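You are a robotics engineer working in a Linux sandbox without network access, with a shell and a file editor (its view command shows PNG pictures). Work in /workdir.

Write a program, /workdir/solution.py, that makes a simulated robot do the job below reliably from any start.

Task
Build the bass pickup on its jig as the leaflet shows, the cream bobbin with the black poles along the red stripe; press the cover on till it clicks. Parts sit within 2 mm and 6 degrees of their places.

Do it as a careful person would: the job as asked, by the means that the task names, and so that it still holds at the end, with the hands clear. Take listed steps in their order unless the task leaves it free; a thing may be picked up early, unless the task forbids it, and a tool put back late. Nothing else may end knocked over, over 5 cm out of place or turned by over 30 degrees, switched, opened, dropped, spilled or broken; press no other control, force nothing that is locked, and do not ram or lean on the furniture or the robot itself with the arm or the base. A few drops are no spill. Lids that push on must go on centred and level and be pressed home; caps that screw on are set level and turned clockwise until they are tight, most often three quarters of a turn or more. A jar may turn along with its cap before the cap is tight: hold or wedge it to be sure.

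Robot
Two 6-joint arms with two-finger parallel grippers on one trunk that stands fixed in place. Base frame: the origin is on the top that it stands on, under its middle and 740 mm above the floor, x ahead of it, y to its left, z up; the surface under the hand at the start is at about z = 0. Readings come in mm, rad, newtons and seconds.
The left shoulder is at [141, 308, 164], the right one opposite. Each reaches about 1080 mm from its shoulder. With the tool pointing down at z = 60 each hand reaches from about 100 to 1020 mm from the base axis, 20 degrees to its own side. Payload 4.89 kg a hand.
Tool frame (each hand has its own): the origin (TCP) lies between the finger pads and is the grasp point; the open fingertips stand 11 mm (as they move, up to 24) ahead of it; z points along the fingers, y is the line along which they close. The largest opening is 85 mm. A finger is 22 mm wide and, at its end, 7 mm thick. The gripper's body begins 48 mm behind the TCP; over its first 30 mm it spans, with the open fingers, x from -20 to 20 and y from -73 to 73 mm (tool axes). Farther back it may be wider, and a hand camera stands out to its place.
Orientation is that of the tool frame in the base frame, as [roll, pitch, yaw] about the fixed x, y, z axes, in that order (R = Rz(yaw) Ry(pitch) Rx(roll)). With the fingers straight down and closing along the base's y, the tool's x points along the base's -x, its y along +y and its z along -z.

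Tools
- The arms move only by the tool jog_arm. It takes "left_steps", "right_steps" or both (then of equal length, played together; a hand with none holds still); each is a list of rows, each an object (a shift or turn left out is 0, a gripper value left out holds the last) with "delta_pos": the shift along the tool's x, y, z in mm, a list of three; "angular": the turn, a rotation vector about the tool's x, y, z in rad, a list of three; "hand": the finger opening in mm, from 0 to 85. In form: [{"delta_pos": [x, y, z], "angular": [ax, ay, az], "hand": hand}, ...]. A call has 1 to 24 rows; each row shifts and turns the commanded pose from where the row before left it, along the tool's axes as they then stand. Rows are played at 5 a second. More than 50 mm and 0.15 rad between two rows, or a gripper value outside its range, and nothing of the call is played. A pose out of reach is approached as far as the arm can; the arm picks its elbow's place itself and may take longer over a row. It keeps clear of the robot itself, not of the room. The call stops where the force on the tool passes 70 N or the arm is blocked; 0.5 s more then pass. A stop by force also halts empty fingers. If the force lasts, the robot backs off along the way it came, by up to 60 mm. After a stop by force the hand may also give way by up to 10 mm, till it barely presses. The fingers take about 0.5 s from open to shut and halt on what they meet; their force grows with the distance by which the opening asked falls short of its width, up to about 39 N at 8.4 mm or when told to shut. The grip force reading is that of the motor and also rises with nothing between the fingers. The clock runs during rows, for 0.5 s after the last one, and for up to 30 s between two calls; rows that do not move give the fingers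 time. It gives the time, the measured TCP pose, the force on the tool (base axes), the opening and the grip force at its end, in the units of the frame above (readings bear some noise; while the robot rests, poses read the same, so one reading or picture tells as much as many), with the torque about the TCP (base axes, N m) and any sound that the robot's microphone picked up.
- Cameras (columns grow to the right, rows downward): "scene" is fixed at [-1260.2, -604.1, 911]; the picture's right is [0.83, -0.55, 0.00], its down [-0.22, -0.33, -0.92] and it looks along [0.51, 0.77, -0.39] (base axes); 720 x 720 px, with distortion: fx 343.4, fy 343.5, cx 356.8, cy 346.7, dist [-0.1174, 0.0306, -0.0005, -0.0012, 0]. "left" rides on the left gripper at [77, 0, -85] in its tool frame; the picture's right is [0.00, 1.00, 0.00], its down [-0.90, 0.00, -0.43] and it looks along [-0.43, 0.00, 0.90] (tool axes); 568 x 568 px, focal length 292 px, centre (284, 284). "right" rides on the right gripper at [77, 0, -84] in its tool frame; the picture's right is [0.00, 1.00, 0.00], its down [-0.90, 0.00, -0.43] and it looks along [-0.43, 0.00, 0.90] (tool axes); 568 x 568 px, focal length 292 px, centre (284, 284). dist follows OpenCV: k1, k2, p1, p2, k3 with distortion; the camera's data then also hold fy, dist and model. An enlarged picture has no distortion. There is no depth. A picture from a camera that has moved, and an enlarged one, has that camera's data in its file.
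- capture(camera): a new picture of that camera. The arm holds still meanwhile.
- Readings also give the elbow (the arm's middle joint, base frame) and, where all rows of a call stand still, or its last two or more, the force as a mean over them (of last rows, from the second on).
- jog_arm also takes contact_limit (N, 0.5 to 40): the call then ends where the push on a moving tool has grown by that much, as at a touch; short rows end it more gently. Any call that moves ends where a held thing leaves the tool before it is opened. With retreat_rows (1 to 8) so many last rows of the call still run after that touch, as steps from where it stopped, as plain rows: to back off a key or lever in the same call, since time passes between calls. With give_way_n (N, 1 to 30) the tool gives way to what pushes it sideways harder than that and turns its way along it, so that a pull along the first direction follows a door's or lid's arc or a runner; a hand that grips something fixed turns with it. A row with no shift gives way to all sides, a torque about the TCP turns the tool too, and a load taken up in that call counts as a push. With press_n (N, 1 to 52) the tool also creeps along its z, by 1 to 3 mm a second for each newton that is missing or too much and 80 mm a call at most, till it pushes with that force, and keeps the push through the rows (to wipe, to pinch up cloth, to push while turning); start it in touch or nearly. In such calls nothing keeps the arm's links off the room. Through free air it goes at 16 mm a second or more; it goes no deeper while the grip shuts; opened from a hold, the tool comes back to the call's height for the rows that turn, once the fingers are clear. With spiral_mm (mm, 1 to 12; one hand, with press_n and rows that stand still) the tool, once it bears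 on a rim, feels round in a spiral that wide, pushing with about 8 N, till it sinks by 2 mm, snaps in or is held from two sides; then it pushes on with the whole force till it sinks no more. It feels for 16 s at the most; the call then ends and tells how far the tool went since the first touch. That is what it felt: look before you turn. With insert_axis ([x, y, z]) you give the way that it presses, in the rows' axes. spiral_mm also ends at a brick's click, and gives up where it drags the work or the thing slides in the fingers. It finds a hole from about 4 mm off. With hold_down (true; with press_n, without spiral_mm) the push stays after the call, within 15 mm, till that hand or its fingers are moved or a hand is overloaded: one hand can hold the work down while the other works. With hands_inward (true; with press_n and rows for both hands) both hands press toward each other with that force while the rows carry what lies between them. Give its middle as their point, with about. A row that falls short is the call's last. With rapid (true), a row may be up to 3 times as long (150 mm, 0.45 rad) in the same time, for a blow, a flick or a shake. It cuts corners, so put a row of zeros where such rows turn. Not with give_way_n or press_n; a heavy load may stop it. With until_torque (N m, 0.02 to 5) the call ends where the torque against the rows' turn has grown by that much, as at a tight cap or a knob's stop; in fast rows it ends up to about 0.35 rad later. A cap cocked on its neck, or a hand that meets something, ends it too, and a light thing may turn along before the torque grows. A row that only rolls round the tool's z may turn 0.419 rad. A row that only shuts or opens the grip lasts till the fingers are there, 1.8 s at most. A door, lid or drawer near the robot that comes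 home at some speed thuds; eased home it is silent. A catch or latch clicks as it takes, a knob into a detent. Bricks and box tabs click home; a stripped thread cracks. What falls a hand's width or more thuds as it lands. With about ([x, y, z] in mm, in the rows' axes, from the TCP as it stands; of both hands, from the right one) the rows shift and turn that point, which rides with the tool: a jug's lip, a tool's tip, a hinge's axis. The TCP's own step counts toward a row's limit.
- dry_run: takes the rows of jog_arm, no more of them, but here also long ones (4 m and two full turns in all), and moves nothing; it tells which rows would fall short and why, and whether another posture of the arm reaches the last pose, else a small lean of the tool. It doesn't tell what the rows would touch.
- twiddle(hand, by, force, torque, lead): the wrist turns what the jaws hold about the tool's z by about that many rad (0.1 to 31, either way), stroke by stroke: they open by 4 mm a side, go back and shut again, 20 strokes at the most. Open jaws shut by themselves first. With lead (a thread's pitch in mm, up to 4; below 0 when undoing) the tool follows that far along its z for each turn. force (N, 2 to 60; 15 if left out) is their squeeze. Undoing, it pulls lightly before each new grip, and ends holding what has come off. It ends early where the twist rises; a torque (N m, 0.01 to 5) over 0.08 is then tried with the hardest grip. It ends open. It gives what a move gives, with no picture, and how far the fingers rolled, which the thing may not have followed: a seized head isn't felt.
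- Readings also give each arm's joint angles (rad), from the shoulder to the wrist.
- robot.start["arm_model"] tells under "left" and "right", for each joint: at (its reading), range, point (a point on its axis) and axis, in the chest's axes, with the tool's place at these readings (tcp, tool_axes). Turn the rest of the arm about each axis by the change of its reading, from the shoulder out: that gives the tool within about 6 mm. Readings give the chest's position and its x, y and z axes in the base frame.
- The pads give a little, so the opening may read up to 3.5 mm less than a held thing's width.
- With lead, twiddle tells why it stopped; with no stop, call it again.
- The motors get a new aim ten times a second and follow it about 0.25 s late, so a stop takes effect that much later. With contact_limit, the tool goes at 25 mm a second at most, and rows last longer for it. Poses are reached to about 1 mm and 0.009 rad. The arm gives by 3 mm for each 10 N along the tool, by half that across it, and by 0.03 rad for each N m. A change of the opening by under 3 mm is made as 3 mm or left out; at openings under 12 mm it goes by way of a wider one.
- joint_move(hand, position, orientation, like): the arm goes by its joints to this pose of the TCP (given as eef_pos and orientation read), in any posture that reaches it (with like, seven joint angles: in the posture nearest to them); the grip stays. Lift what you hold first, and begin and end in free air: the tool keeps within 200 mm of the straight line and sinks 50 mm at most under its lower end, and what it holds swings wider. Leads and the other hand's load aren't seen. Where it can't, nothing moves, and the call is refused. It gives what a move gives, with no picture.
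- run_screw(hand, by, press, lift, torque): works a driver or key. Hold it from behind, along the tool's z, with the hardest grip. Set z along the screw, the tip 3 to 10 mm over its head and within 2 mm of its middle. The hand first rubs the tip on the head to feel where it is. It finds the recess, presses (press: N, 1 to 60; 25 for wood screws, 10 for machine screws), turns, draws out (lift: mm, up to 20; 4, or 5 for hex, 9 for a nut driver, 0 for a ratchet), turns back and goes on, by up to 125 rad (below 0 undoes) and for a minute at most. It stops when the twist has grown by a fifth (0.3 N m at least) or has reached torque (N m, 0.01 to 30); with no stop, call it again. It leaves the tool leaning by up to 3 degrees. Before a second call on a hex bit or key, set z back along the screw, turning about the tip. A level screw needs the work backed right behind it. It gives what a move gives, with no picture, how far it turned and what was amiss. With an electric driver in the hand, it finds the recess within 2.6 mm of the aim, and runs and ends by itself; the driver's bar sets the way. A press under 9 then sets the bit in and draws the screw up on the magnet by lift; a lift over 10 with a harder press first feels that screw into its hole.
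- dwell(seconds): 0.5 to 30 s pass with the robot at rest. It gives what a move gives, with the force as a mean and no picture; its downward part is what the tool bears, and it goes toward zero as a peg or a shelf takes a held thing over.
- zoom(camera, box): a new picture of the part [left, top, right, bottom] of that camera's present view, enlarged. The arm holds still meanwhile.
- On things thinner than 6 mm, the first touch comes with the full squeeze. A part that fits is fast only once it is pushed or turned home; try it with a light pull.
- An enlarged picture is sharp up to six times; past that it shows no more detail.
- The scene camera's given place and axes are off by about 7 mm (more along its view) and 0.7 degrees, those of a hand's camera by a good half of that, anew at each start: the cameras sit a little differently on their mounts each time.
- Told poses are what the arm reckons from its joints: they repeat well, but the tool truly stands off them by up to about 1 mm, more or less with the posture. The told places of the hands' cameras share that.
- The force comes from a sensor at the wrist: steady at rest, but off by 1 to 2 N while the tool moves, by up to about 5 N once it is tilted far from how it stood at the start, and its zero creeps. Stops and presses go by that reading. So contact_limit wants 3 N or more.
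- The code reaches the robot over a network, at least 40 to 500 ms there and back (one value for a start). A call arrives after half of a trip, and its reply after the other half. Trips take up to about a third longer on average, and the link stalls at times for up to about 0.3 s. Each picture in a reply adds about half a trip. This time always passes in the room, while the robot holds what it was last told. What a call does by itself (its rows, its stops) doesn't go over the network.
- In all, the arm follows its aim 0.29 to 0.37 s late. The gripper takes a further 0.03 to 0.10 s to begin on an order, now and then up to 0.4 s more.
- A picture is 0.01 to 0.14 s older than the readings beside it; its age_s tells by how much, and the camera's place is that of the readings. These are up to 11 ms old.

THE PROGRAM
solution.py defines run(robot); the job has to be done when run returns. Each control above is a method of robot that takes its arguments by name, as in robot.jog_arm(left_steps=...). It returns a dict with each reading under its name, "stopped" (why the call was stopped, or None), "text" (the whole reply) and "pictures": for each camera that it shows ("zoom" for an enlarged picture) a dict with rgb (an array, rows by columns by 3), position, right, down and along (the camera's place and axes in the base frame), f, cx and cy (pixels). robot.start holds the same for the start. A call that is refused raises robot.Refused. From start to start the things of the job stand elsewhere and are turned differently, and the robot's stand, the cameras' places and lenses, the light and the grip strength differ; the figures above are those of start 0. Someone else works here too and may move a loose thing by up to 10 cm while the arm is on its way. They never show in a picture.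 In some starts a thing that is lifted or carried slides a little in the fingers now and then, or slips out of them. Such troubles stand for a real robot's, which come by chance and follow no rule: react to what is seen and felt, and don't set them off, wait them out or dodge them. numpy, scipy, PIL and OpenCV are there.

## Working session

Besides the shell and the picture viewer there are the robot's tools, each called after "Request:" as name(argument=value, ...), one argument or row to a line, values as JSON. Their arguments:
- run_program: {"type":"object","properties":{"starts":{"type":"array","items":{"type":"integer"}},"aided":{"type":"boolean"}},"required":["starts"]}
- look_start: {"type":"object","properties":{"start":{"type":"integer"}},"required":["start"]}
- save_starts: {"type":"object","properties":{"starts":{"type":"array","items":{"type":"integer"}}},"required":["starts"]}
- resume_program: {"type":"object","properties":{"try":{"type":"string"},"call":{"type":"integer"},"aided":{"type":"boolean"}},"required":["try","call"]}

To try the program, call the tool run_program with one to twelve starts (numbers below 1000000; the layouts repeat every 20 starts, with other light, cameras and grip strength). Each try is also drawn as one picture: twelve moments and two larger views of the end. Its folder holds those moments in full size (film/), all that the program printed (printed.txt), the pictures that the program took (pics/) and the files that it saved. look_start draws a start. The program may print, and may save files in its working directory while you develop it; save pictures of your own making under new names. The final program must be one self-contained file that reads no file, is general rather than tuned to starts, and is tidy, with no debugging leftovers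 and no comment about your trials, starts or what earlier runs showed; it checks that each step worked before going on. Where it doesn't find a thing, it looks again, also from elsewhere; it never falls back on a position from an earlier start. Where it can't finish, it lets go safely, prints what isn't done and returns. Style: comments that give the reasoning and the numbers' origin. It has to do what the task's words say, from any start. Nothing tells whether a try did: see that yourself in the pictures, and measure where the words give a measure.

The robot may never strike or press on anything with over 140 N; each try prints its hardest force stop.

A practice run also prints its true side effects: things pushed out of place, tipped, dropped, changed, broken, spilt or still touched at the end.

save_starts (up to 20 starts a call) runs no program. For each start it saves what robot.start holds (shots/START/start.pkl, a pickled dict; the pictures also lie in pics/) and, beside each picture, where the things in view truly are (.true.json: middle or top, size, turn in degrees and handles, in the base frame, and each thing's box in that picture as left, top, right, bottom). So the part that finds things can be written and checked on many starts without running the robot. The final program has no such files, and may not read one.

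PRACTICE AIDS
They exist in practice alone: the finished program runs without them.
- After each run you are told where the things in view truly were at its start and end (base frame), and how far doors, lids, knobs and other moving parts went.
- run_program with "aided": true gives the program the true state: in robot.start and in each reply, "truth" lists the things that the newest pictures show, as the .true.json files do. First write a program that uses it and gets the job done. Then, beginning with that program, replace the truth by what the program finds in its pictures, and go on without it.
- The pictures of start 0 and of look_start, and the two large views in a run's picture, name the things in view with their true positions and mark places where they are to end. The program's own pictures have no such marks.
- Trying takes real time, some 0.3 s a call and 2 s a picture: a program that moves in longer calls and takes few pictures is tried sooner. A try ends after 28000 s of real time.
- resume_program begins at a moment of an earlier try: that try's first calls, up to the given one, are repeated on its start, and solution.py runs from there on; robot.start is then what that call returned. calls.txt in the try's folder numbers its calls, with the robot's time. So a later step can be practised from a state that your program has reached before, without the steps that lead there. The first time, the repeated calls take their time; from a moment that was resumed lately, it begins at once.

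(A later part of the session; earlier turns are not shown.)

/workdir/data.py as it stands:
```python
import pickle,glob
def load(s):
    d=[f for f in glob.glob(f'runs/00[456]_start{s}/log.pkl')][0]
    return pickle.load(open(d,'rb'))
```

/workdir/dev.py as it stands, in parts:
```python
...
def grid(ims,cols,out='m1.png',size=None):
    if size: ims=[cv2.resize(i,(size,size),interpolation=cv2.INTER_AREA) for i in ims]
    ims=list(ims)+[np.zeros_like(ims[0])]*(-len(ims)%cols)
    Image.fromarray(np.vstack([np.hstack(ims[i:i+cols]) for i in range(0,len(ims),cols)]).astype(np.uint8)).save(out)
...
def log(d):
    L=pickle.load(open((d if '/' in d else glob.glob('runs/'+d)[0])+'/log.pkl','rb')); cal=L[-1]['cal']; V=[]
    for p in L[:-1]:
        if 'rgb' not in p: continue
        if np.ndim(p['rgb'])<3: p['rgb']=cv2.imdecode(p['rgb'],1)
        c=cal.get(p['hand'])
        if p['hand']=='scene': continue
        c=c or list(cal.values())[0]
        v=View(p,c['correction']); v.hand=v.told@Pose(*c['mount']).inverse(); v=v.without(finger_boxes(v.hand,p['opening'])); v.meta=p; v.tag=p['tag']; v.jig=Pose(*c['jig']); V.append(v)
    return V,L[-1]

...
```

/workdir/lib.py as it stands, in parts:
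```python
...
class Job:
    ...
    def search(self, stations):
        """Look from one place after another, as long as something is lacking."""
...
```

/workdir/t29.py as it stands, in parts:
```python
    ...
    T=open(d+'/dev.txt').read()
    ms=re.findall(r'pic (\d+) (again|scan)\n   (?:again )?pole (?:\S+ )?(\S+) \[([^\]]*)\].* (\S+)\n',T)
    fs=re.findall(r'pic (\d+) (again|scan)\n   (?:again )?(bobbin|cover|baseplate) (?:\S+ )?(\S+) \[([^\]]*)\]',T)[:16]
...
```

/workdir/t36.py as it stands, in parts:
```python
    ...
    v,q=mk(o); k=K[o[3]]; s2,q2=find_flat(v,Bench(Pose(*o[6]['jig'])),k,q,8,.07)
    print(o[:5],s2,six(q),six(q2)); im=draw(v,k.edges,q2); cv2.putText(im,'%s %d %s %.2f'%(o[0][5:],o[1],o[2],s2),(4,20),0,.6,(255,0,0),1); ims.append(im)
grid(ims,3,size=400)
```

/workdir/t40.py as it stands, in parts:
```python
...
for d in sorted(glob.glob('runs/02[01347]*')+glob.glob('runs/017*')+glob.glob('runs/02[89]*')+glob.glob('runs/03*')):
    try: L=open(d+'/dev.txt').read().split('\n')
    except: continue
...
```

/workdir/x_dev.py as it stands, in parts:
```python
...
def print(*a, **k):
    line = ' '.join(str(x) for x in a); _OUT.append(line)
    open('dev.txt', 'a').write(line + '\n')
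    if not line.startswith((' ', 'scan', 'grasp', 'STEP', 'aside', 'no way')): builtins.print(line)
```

Request:
run_program(
  starts=[100,101,102,104,105,106,107,108],
  aided=true,
)

```text
start 100: the program ran to its end; ended at 1735 s after 1702 calls; force stops 0; side effects: none; picture: runs/028_start100/film.png
truly, at the start (base frame, mm): brass baseplate middle [310.0, 225.0, 22.0], turned -90.0 degrees; cream wound bobbin middle [290.0, 70.0, 16.0], turned -93.0 degrees; black pole piece middle [290.0, 317.0, 9.0], turned 93.0 degrees; black wound bobbin middle [340.0, 70.0, 16.0], turned -87.0 degrees; silver pole piece middle [326.0, -207.0, 9.0], turned -51.0 degrees; pickup cover middle [317.0, -132.0, 14.0], turned -21.0 degrees; leaflet middle [493.0, 66.0, 133.0], turned -90.0 degrees; blue parts board middle [235.0, 70.0, 9.0], turned -90.0 degrees; pickup jig middle [205.0, 70.0, 23.0], turned -90.0 degrees; glockenspiel middle [790.0, 700.0, 80.0], turned -90.0 degrees; drum tension gauge middle [760.0, 260.0, 112.0], turned -90.0 degrees; drum key middle [729.0, 399.0, 66.0], turned -70.0 degrees
truly, at the end (base frame, mm): brass baseplate middle [206.0, 69.0, 34.0], turned -90.0 degrees; cream wound bobbin middle [194.0, 68.0, 39.0], turned -90.0 degrees; black wound bobbin middle [217.0, 69.0, 39.0], turned -90.0 degrees; pickup cover middle [317.0, -132.0, 14.0], turned -21.0 degrees
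DROP bobbin row 5 [193.53  68.    49.61]
let go on purpose; trying again
the bobbin is no longer where it was; trying again
DROP bobbin row 7 [217.5   68.29  50.05]
let go on purpose; trying again
DROP pole row 6 [194.78  98.45  65.6 ]
let go on purpose; trying again
the black pole is not in its seat; trying again
the black pole is not in its seat; trying again
the black pole is not in its seat; trying again
the black pole is not in its seat; trying again
the pole is no longer where it was; trying again
the pole is no longer where it was; trying again
the pole is no longer where it was; trying again
Stopped: dev call limit
Not done: black pole, black pole, cover

start 101: the program ran to its end; ended at 1366 s after 873 calls; force stops 0; side effects: none; picture: runs/028_start101/film.png
truly, at the start (base frame, mm): brass baseplate middle [360.0, 175.0, 22.0], turned -90.0 degrees; cream wound bobbin middle [340.0, 20.0, 16.0], turned -93.0 degrees; black pole piece middle [289.0, 222.0, 18.0], turned 175.0 degrees; black wound bobbin middle [417.0, -18.0, 16.0], turned 69.0 degrees; silver pole piece middle [85.0, -156.0, 9.0], turned -56.0 degrees; silver pole piece middle [301.0, 127.0, 18.0], turned 28.0 degrees; silver pole piece middle [251.0, -242.0, 9.0], turned -46.0 degrees; pickup cover middle [344.0, -125.0, 14.0], turned -74.0 degrees; leaflet middle [563.0, 9.0, 133.0], turned -91.0 degrees; blue parts board middle [285.0, 20.0, 9.0], turned -90.0 degrees; pickup jig middle [255.0, 20.0, 23.0], turned -90.0 degrees; drum key middle [779.0, 349.0, 66.0], turned -70.0 degrees; drum tension gauge middle [810.0, 210.0, 112.0], turned -90.0 degrees; glockenspiel middle [840.0, 650.0, 80.0], turned -90.0 degrees
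truly, at the end (base frame, mm): brass baseplate middle [256.0, 20.0, 34.0], turned -90.0 degrees; cream wound bobbin middle [244.0, 20.0, 39.0], turned -90.0 degrees; black pole piece middle [244.0, 48.0, 41.0], turned 146.0 degrees; black pole piece middle [244.0, -9.0, 41.0], turned -57.0 degrees; black pole piece middle [244.0, 10.0, 41.0], turned -89.0 degrees; black pole piece middle [244.0, 29.0, 41.0], turned 65.0 degrees; black wound bobbin middle [267.0, 20.0, 39.0], turned -90.0 degrees; silver pole piece middle [267.0, 10.0, 41.0], turned -102.0 degrees; silver pole piece middle [267.0, 48.0, 41.0], turned 76.0 degrees; silver pole piece middle [267.0, 29.0, 41.0], turned -135.0 degrees; silver pole piece middle [267.0, -8.0, 41.0], turned 20.0 degrees; pickup cover middle [256.0, 20.0, 43.0], turned -90.0 degrees
DROP bobbin row 12 [320.76   6.9   57.37]
let go on purpose; trying again
the pole is no longer where it was; trying again
DROP pole row 5 [186.76 -63.78  69.3 ]
let go on purpose; trying again
DROP pole row 4 [244.6   49.72  65.5 ]
let go on purpose; trying again
the black pole is not in its seat; trying again
DROP pole row 5 [259.31  93.76  69.5 ]
let go on purpose; trying again
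The pickup is built.

start 102: the program ran to its end; ended at 1890 s after 1505 calls; force stops 0; side effects: none; picture: runs/028_start102/film.png
truly, at the start (base frame, mm): brass baseplate middle [360.0, 175.0, 22.0], turned -90.0 degrees; cream wound bobbin middle [340.0, 20.0, 16.0], turned -93.0 degrees; black wound bobbin middle [390.0, 20.0, 16.0], turned -87.0 degrees; pickup cover middle [347.0, -174.0, 14.0], turned -18.0 degrees; leaflet middle [550.0, 24.0, 133.0], turned -90.0 degrees; board wiper middle [800.0, -50.0, 75.0], turned -10.0 degrees; drum key middle [779.0, 349.0, 66.0], turned -70.0 degrees; drum tension gauge middle [810.0, 210.0, 112.0], turned -90.0 degrees; blue parts board middle [285.0, 20.0, 9.0], turned -90.0 degrees; pickup jig middle [255.0, 20.0, 23.0], turned -90.0 degrees
truly, at the end (base frame, mm): brass baseplate middle [255.0, 20.0, 34.0], turned -90.0 degrees; cream wound bobbin middle [308.0, 21.0, 20.0], turned -93.0 degrees; black pole piece middle [171.0, -25.0, 18.0], turned -126.0 degrees; black pole piece middle [82.0, 185.0, 9.0], turned 24.0 degrees; black pole piece middle [238.0, -73.0, 18.0], turned 141.0 degrees; black wound bobbin middle [390.0, 20.0, 16.0], turned -87.0 degrees; silver pole piece middle [26.0, -114.0, 9.0], turned -30.0 degrees; silver pole piece middle [271.0, -80.0, 18.0], turned -141.0 degrees; silver pole piece middle [132.0, 27.0, 9.0], turned 34.0 degrees; pickup cover middle [347.0, -174.0, 14.0], turned -18.0 degrees
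DROP baseplate row 9 [255.16  20.33  49.22]
let go on purpose; trying again
the baseplate is not in its seat; trying again
DROP bobbin row 3 [242.6   21.29  49.97]
let go on purpose; trying again
the cream bobbin is not in its seat; trying again
this bobbin has the other colour; trying again
this bobbin has the other colour; trying again
this bobbin has the other colour; trying again
the bobbin is no longer where it was; trying again
this bobbin has the other colour; trying again
this bobbin has the other colour; trying again
this bobbin has the other colour; trying again
Stopped: this bobbin has the other colour
Not done: cream bobbin, black bobbin, silver pole, silver pole, silver pole, silver pole, black pole, black pole, black pole, black pole, cover

start 104: the program ran to its end; ended at 936 s after 1100 calls; force stops 0; side effects: none; picture: runs/028_start104/film.png
truly, at the start (base frame, mm): brass baseplate middle [310.0, 125.0, 22.0], turned -90.0 degrees; cream wound bobbin middle [290.0, -30.0, 16.0], turned -93.0 degrees; black wound bobbin middle [328.0, -156.0, 16.0], turned 10.0 degrees; pickup cover middle [341.0, -220.0, 14.0], turned 6.0 degrees; leaflet middle [510.0, -23.0, 133.0], turned -88.0 degrees; drum tension gauge middle [760.0, 160.0, 112.0], turned -90.0 degrees; drum key middle [729.0, 299.0, 66.0], turned -70.0 degrees; board wiper middle [750.0, -100.0, 75.0], turned -10.0 degrees
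truly, at the end (base frame, mm): brass baseplate middle [206.0, -29.0, 34.0], turned -90.0 degrees; cream wound bobbin middle [194.0, -29.0, 39.0], turned -90.0 degrees; black pole piece middle [194.0, -39.0, 41.0], turned 34.0 degrees; black pole piece middle [194.0, -57.0, 41.0], turned 59.0 degrees; black pole piece middle [194.0, -1.0, 41.0], turned 112.0 degrees; black pole piece middle [194.0, -20.0, 41.0], turned -76.0 degrees; black wound bobbin middle [217.0, -29.0, 39.0], turned -90.0 degrees; silver pole piece middle [218.0, -20.0, 41.0], turned -178.0 degrees; silver pole piece middle [217.0, -39.0, 41.0], turned 19.0 degrees; silver pole piece middle [217.0, -58.0, 41.0], turned -81.0 degrees; silver pole piece middle [217.0, -1.0, 41.0], turned 146.0 degrees; pickup cover middle [206.0, -29.0, 43.0], turned 90.0 degrees
DROP baseplate row 4 [234.62  13.58  52.17]
let go on purpose; trying again
DROP bobbin row 15 [216.65 -30.22  49.65]
let go on purpose; trying again
DROP pole row 6 [199.49  58.94  69.3 ]
let go on purpose; trying again
The pickup is built.

start 105: the program ran to its end; ended at 790 s after 626 calls; force stops 0; side effects: none; picture: runs/028_start105/film.png
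truly, at the start (base frame, mm): brass baseplate middle [410.0, 225.0, 22.0], turned -90.0 degrees; cream wound bobbin middle [398.0, 85.0, 16.0], turned 92.0 degrees; black pole piece middle [341.0, 208.0, 18.0], turned 136.0 degrees; black wound bobbin middle [460.0, 31.0, 16.0], turned 112.0 degrees; silver pole piece middle [278.0, -147.0, 18.0], turned 58.0 degrees; silver pole piece middle [334.0, -158.0, 18.0], turned -18.0 degrees; pickup cover middle [444.0, -90.0, 14.0], turned -176.0 degrees; leaflet middle [614.0, -28.0, 133.0], turned -91.0 degrees; blue parts board middle [335.0, 70.0, 9.0], turned -90.0 degrees; pickup jig middle [305.0, 70.0, 23.0], turned -90.0 degrees; drum key middle [829.0, 399.0, 66.0], turned -70.0 degrees; glockenspiel middle [890.0, 700.0, 80.0], turned -90.0 degrees
truly, at the end (base frame, mm): brass baseplate middle [305.0, 69.0, 34.0], turned -90.0 degrees; cream wound bobbin middle [294.0, 69.0, 39.0], turned -90.0 degrees; black pole piece middle [294.0, 78.0, 41.0], turned -79.0 degrees; black pole piece middle [294.0, 59.0, 41.0], turned -34.0 degrees; black pole piece middle [294.0, 98.0, 41.0], turned 102.0 degrees; black pole piece middle [293.0, 41.0, 41.0], turned 79.0 degrees; black wound bobbin middle [317.0, 69.0, 39.0], turned -90.0 degrees; silver pole piece middle [318.0, 97.0, 41.0], turned 14.0 degrees; silver pole piece middle [317.0, 59.0, 41.0], turned -6.0 degrees; silver pole piece middle [317.0, 79.0, 41.0], turned -169.0 degrees; silver pole piece middle [318.0, 40.0, 41.0], turned -59.0 degrees; pickup cover middle [305.0, 69.0, 43.0], turned 90.0 degrees
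stopped in row 5 (left hand): the held thing left the tool; the commanded pose is now the measured one; trying again
DROP bobbin row 9 [353.12  77.17  49.69]
let go on purpose; trying again
stopped in row 5 (left hand): the held thing left the tool; the commanded pose is now the measured one; trying again
DROP pole row 4 [306.21  -1.53  69.4 ]
let go on purpose; trying again
DROP pole row 7 [299.49  74.6   69.6 ]
let go on purpose; trying again
DROP cover row 9 [328.82  40.84  64.85]
let go on purpose; trying again
The pickup is built.

start 106: the program ran to its end; ended at 893 s after 1000 calls; force stops 0; side effects: none; picture: runs/028_start106/film.png
truly, at the start (base frame, mm): brass baseplate middle [410.0, 125.0, 22.0], turned -90.0 degrees; cream wound bobbin middle [390.0, -30.0, 16.0], turned -93.0 degrees; black pole piece middle [185.0, 242.0, 9.0], turned 9.0 degrees; black pole piece middle [354.0, -187.0, 18.0], turned 19.0 degrees; black pole piece middle [205.0, 116.0, 18.0], turned 74.0 degrees; black pole piece middle [338.0, 80.0, 18.0], turned 40.0 degrees; black wound bobbin middle [467.0, -79.0, 16.0], turned 71.0 degrees; silver pole piece middle [210.0, 44.0, 18.0], turned -122.0 degrees; silver pole piece middle [321.0, -300.0, 9.0], turned -48.0 degrees; silver pole piece middle [227.0, 71.0, 18.0], turned 42.0 degrees; silver pole piece middle [443.0, -295.0, 9.0], turned -53.0 degrees; pickup cover middle [441.0, -177.0, 14.0], turned 24.0 degrees; leaflet middle [610.0, -36.0, 133.0], turned -89.0 degrees; drum tension gauge middle [860.0, 160.0, 112.0], turned -90.0 degrees; board wiper middle [850.0, -100.0, 75.0], turned -10.0 degrees; drum key middle [829.0, 299.0, 66.0], turned -70.0 degrees
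truly, at the end (base frame, mm): brass baseplate middle [305.0, -30.0, 34.0], turned -90.0 degrees; cream wound bobbin middle [293.0, -29.0, 39.0], turned -90.0 degrees; black pole piece middle [293.0, -58.0, 41.0], turned -61.0 degrees; black pole piece middle [293.0, -1.0, 41.0], turned 79.0 degrees; black pole piece middle [293.0, -39.0, 41.0], turned 98.0 degrees; black pole piece middle [293.0, -20.0, 41.0], turned 54.0 degrees; black wound bobbin middle [316.0, -30.0, 39.0], turned -90.0 degrees; silver pole piece middle [317.0, -1.0, 41.0], turned -79.0 degrees; silver pole piece middle [316.0, -39.0, 41.0], turned 39.0 degrees; silver pole piece middle [316.0, -20.0, 41.0], turned 84.0 degrees; silver pole piece middle [316.0, -58.0, 41.0], turned 34.0 degrees; pickup cover middle [305.0, -30.0, 43.0], turned -90.0 degrees
DROP baseplate row 4 [334.29  13.98  52.76]
let go on purpose; trying again
DROP bobbin row 4 [292.42 -29.73  50.14]
let go on purpose; trying again
the cream bobbin is not in its seat; trying again
DROP bobbin row 9 [395.52 -55.42  57.27]
let go on purpose; trying again
the pole is no longer where it was; trying again
DROP cover row 16 [305.18 -28.28  57.75]
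let go on purpose; trying again
the cover is not in its seat; trying again
The pickup is built.

start 107: the program ran to its end; ended at 1072 s after 1008 calls; force stops 0; side effects: none; picture: runs/028_start107/film.png
truly, at the start (base frame, mm): brass baseplate middle [410.0, 175.0, 22.0], turned -90.0 degrees; cream wound bobbin middle [458.0, -10.0, 16.0], turned 58.0 degrees; black pole piece middle [375.0, 298.0, 9.0], turned -162.0 degrees; black wound bobbin middle [440.0, -108.0, 16.0], turned -87.0 degrees; silver pole piece middle [369.0, 90.0, 18.0], turned -52.0 degrees; pickup cover middle [374.0, -154.0, 14.0], turned -112.0 degrees; drum key middle [829.0, 349.0, 66.0], turned -70.0 degrees; leaflet middle [603.0, 48.0, 133.0], turned -90.0 degrees; drum tension gauge middle [860.0, 210.0, 112.0], turned -90.0 degrees; board wiper middle [850.0, -50.0, 75.0], turned -10.0 degrees
truly, at the end (base frame, mm): brass baseplate middle [305.0, 20.0, 34.0], turned -90.0 degrees; cream wound bobbin middle [294.0, 20.0, 39.0], turned -90.0 degrees; black pole piece middle [294.0, 11.0, 41.0], turned -14.0 degrees; black pole piece middle [294.0, 30.0, 41.0], turned -54.0 degrees; black pole piece middle [293.0, 49.0, 41.0], turned -56.0 degrees; black pole piece middle [294.0, -8.0, 41.0], turned 99.0 degrees; black wound bobbin middle [317.0, 20.0, 39.0], turned -90.0 degrees; silver pole piece middle [317.0, -9.0, 41.0], turned -33.0 degrees; silver pole piece middle [317.0, 48.0, 41.0], turned -9.0 degrees; silver pole piece middle [317.0, 10.0, 41.0], turned -5.0 degrees; silver pole piece middle [317.0, 29.0, 41.0], turned 106.0 degrees; pickup cover middle [305.0, 20.0, 43.0], turned -90.0 degrees
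DROP baseplate row 7 [306.62  19.36  48.95]
let go on purpose; trying again
the baseplate is not in its seat; trying again
DROP bobbin row 4 [338.55  -2.09  57.07]
let go on purpose; trying again
DROP pole row 7 [306.57 -10.73  69.  ]
let go on purpose; trying again
the pole is no longer where it was; trying again
DROP pole row 6 [290.04  70.92  69.89]
let go on purpose; trying again
DROP pole row 15 [294.75  -7.18  66.09]
let go on purpose; trying again
DROP cover row 9 [306.73  21.15  56.97]
let go on purpose; trying again
The pickup is built.

start 108: the program ran to its end; ended at 2232 s after 1702 calls; force stops 0; side effects: none; picture: runs/028_start108/film.png
truly, at the start (base frame, mm): brass baseplate middle [410.0, 225.0, 22.0], turned -90.0 degrees; cream wound bobbin middle [390.0, 70.0, 16.0], turned -93.0 degrees; black pole piece middle [329.0, 256.0, 18.0], turned 176.0 degrees; black pole piece middle [366.0, 141.0, 18.0], turned 117.0 degrees; black wound bobbin middle [440.0, 70.0, 16.0], turned -87.0 degrees; silver pole piece middle [296.0, 167.0, 18.0], turned -126.0 degrees; silver pole piece middle [335.0, 214.0, 18.0], turned 75.0 degrees; pickup cover middle [447.0, -102.0, 14.0], turned 78.0 degrees; leaflet middle [601.0, 12.0, 133.0], turned -89.0 degrees; blue parts board middle [335.0, 70.0, 9.0], turned -90.0 degrees; pickup jig middle [305.0, 70.0, 23.0], turned -90.0 degrees; drum key middle [829.0, 399.0, 66.0], turned -70.0 degrees; board wiper middle [850.0, 0.0, 75.0], turned -10.0 degrees; drum tension gauge middle [860.0, 260.0, 112.0], turned -90.0 degrees; glockenspiel middle [890.0, 700.0, 80.0], turned -90.0 degrees
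truly, at the end (base frame, mm): brass baseplate middle [305.0, 69.0, 34.0], turned -90.0 degrees; cream wound bobbin middle [294.0, 69.0, 39.0], turned -90.0 degrees; black pole piece middle [207.0, 367.0, 9.0], turned 23.0 degrees; black pole piece middle [329.0, 256.0, 18.0], turned 176.0 degrees; black pole piece middle [366.0, 141.0, 18.0], turned 117.0 degrees; black wound bobbin middle [317.0, 69.0, 39.0], turned -90.0 degrees; silver pole piece middle [317.0, 98.0, 41.0], turned -170.0 degrees; silver pole piece middle [317.0, 78.0, 41.0], turned 12.0 degrees; pickup cover middle [447.0, -102.0, 14.0], turned 78.0 degrees
DROP baseplate row 3 [350.52 134.68  53.77]
let go on purpose; trying again
stopped in row 5 (left hand): the held thing left the tool; the commanded pose is now the measured one; trying again
DROP bobbin row 6 [293.8   67.68  49.8 ]
let go on purpose; trying again
DROP pole row 6 [317.73  56.86  65.3 ]
let go on purpose; trying again
the silver pole is not in its seat; trying again
the pole is no longer where it was; trying again
this pole has the other colour; trying again
this pole has the other colour; trying again
this pole has the other colour; trying again
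this pole has the other colour; trying again
this pole has the other colour; trying again
this pole has the other colour; trying again
there is no room to take the pole; trying again
Stopped: dev call limit
Not done: silver pole, black pole, black pole, black pole, black pole, cover
```

```bash
cd /workdir && for s in 100 102 104 106 107 108; do echo $s $(awk '{print $4}' runs/028_start$s/calls.txt | sort | uniq -c); done; cat > t41.py <<'E'
import sys,re
from dev import *
# pictures that follow each drop
ims=[]
for run in sys.argv[1:]:
    d='runs/'+run; T=open(d+'/dev.txt').read(); L=pickle.load(open(d+'/log.pkl','rb'))
    for m in re.finditer(r'DROP (\w+)',T):
        n=int(re.search(r'pic (\d+)',T[m.end():]).group(1)); p=L[n]
        im=cv2.imdecode(p['rgb'],1); cv2.putText(im,'%s %d %s'%(run[4:],n,m.group(1)),(4,30),0,1,(255,0,0),2); ims.append(im)
    del L
grid(ims,5,size=330)
E
python3 t41.py 028_start100 028_start101 028_start102 028_start108 028_start106 028_start107
```

```text
100 4 capture 554 dry_run 524 jog_arm 620 zoom
102 271 capture 309 dry_run 391 jog_arm 534 zoom
104 4 capture 666 dry_run 311 jog_arm 119 zoom
106 7 capture 514 dry_run 347 jog_arm 132 zoom
107 5 capture 552 dry_run 325 jog_arm 126 zoom
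108 5 capture 428 dry_run 376 jog_arm 893 zoom
```

View /workdir/m1.png

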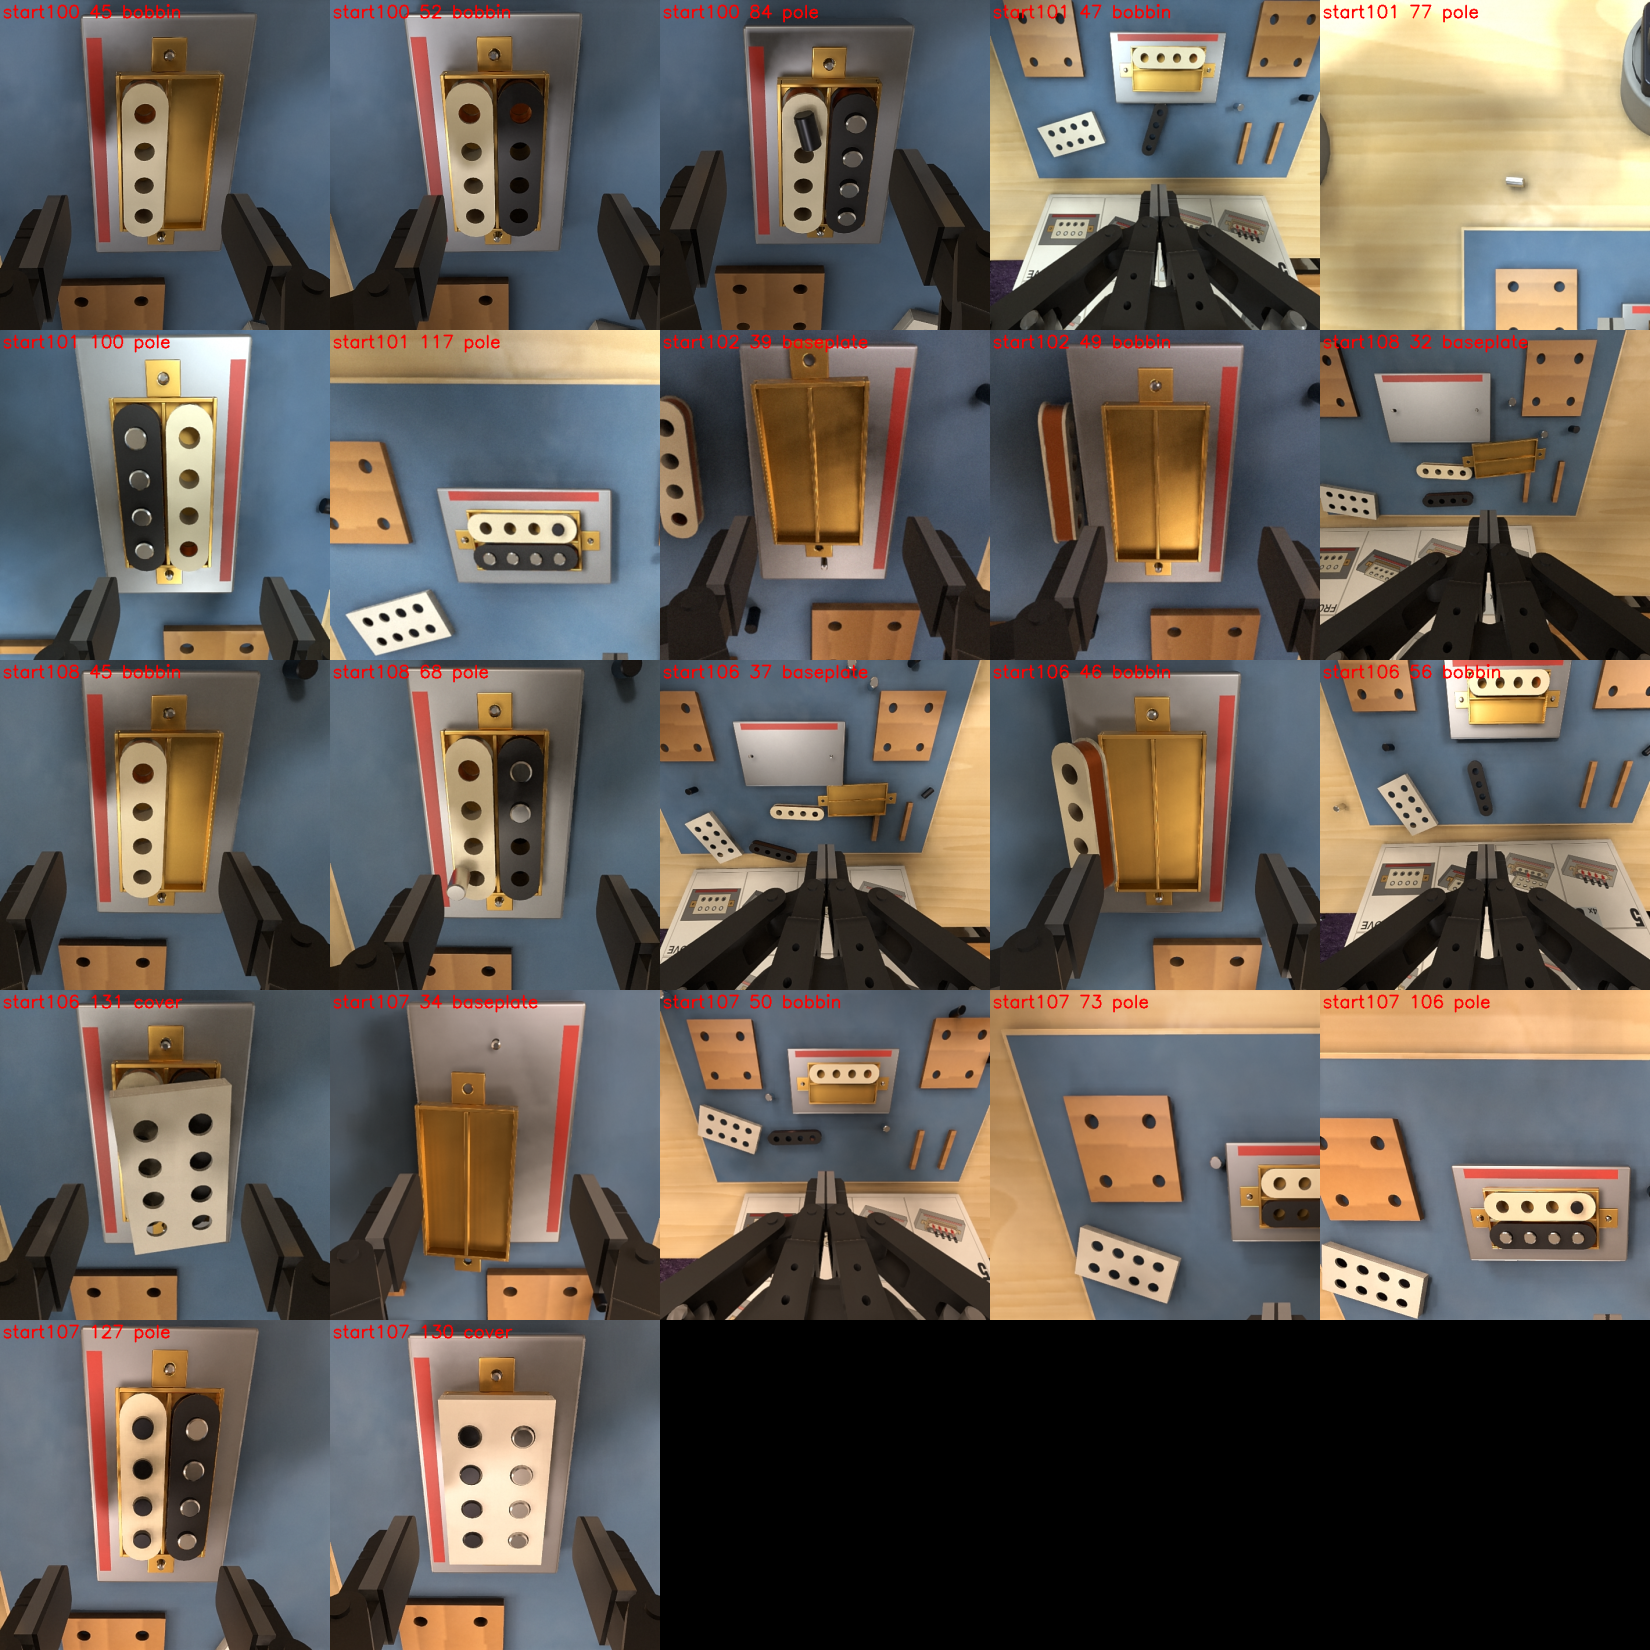

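```bash
cd /workdir && cat > t42.py <<'E'
from dev import *
ims=[]
for run,ns in(('028_start102',(49,50,51)),('028_start100',(84,)),('028_start108',(68,)),('028_start106',(46,))):
    L=pickle.load(open('runs/'+run+'/log.pkl','rb'))
    for n in ns:
        p=L[n]; im=cv2.imdecode(p['rgb'],1); ims.append(im)
        print(run,n,[(t['name'],t['centre'],t['yaw'],t['tilt']) for t in p['truth'] if t['tilt']>3 or ('pole' in t['name'] and t['centre'][2]>43)])
    del L
grid(ims,3,size=568)
E
python3 t42.py
```

```text
028_start102 49 [('cream wound bobbin', [308.0, 21.0, 20.0], -93.0, 90)]
028_start102 50 [('cream wound bobbin', [308.0, 21.0, 20.0], -93.0, 90)]
028_start102 51 [('cream wound bobbin', [308.0, 21.0, 20.0], -93.0, 90)]
028_start100 84 [('black pole piece', [195.0, 96.0, 49.0], 13.0, 84)]
028_start108 68 [('silver pole piece', [287.0, 43.0, 54.0], 70.0, 0)]
028_start106 46 [('cream wound bobbin', [339.0, -30.0, 40.0], -90.0, 30), ('black pole piece', [360.0, 174.0, 14.0], 49.0, 90)]
```

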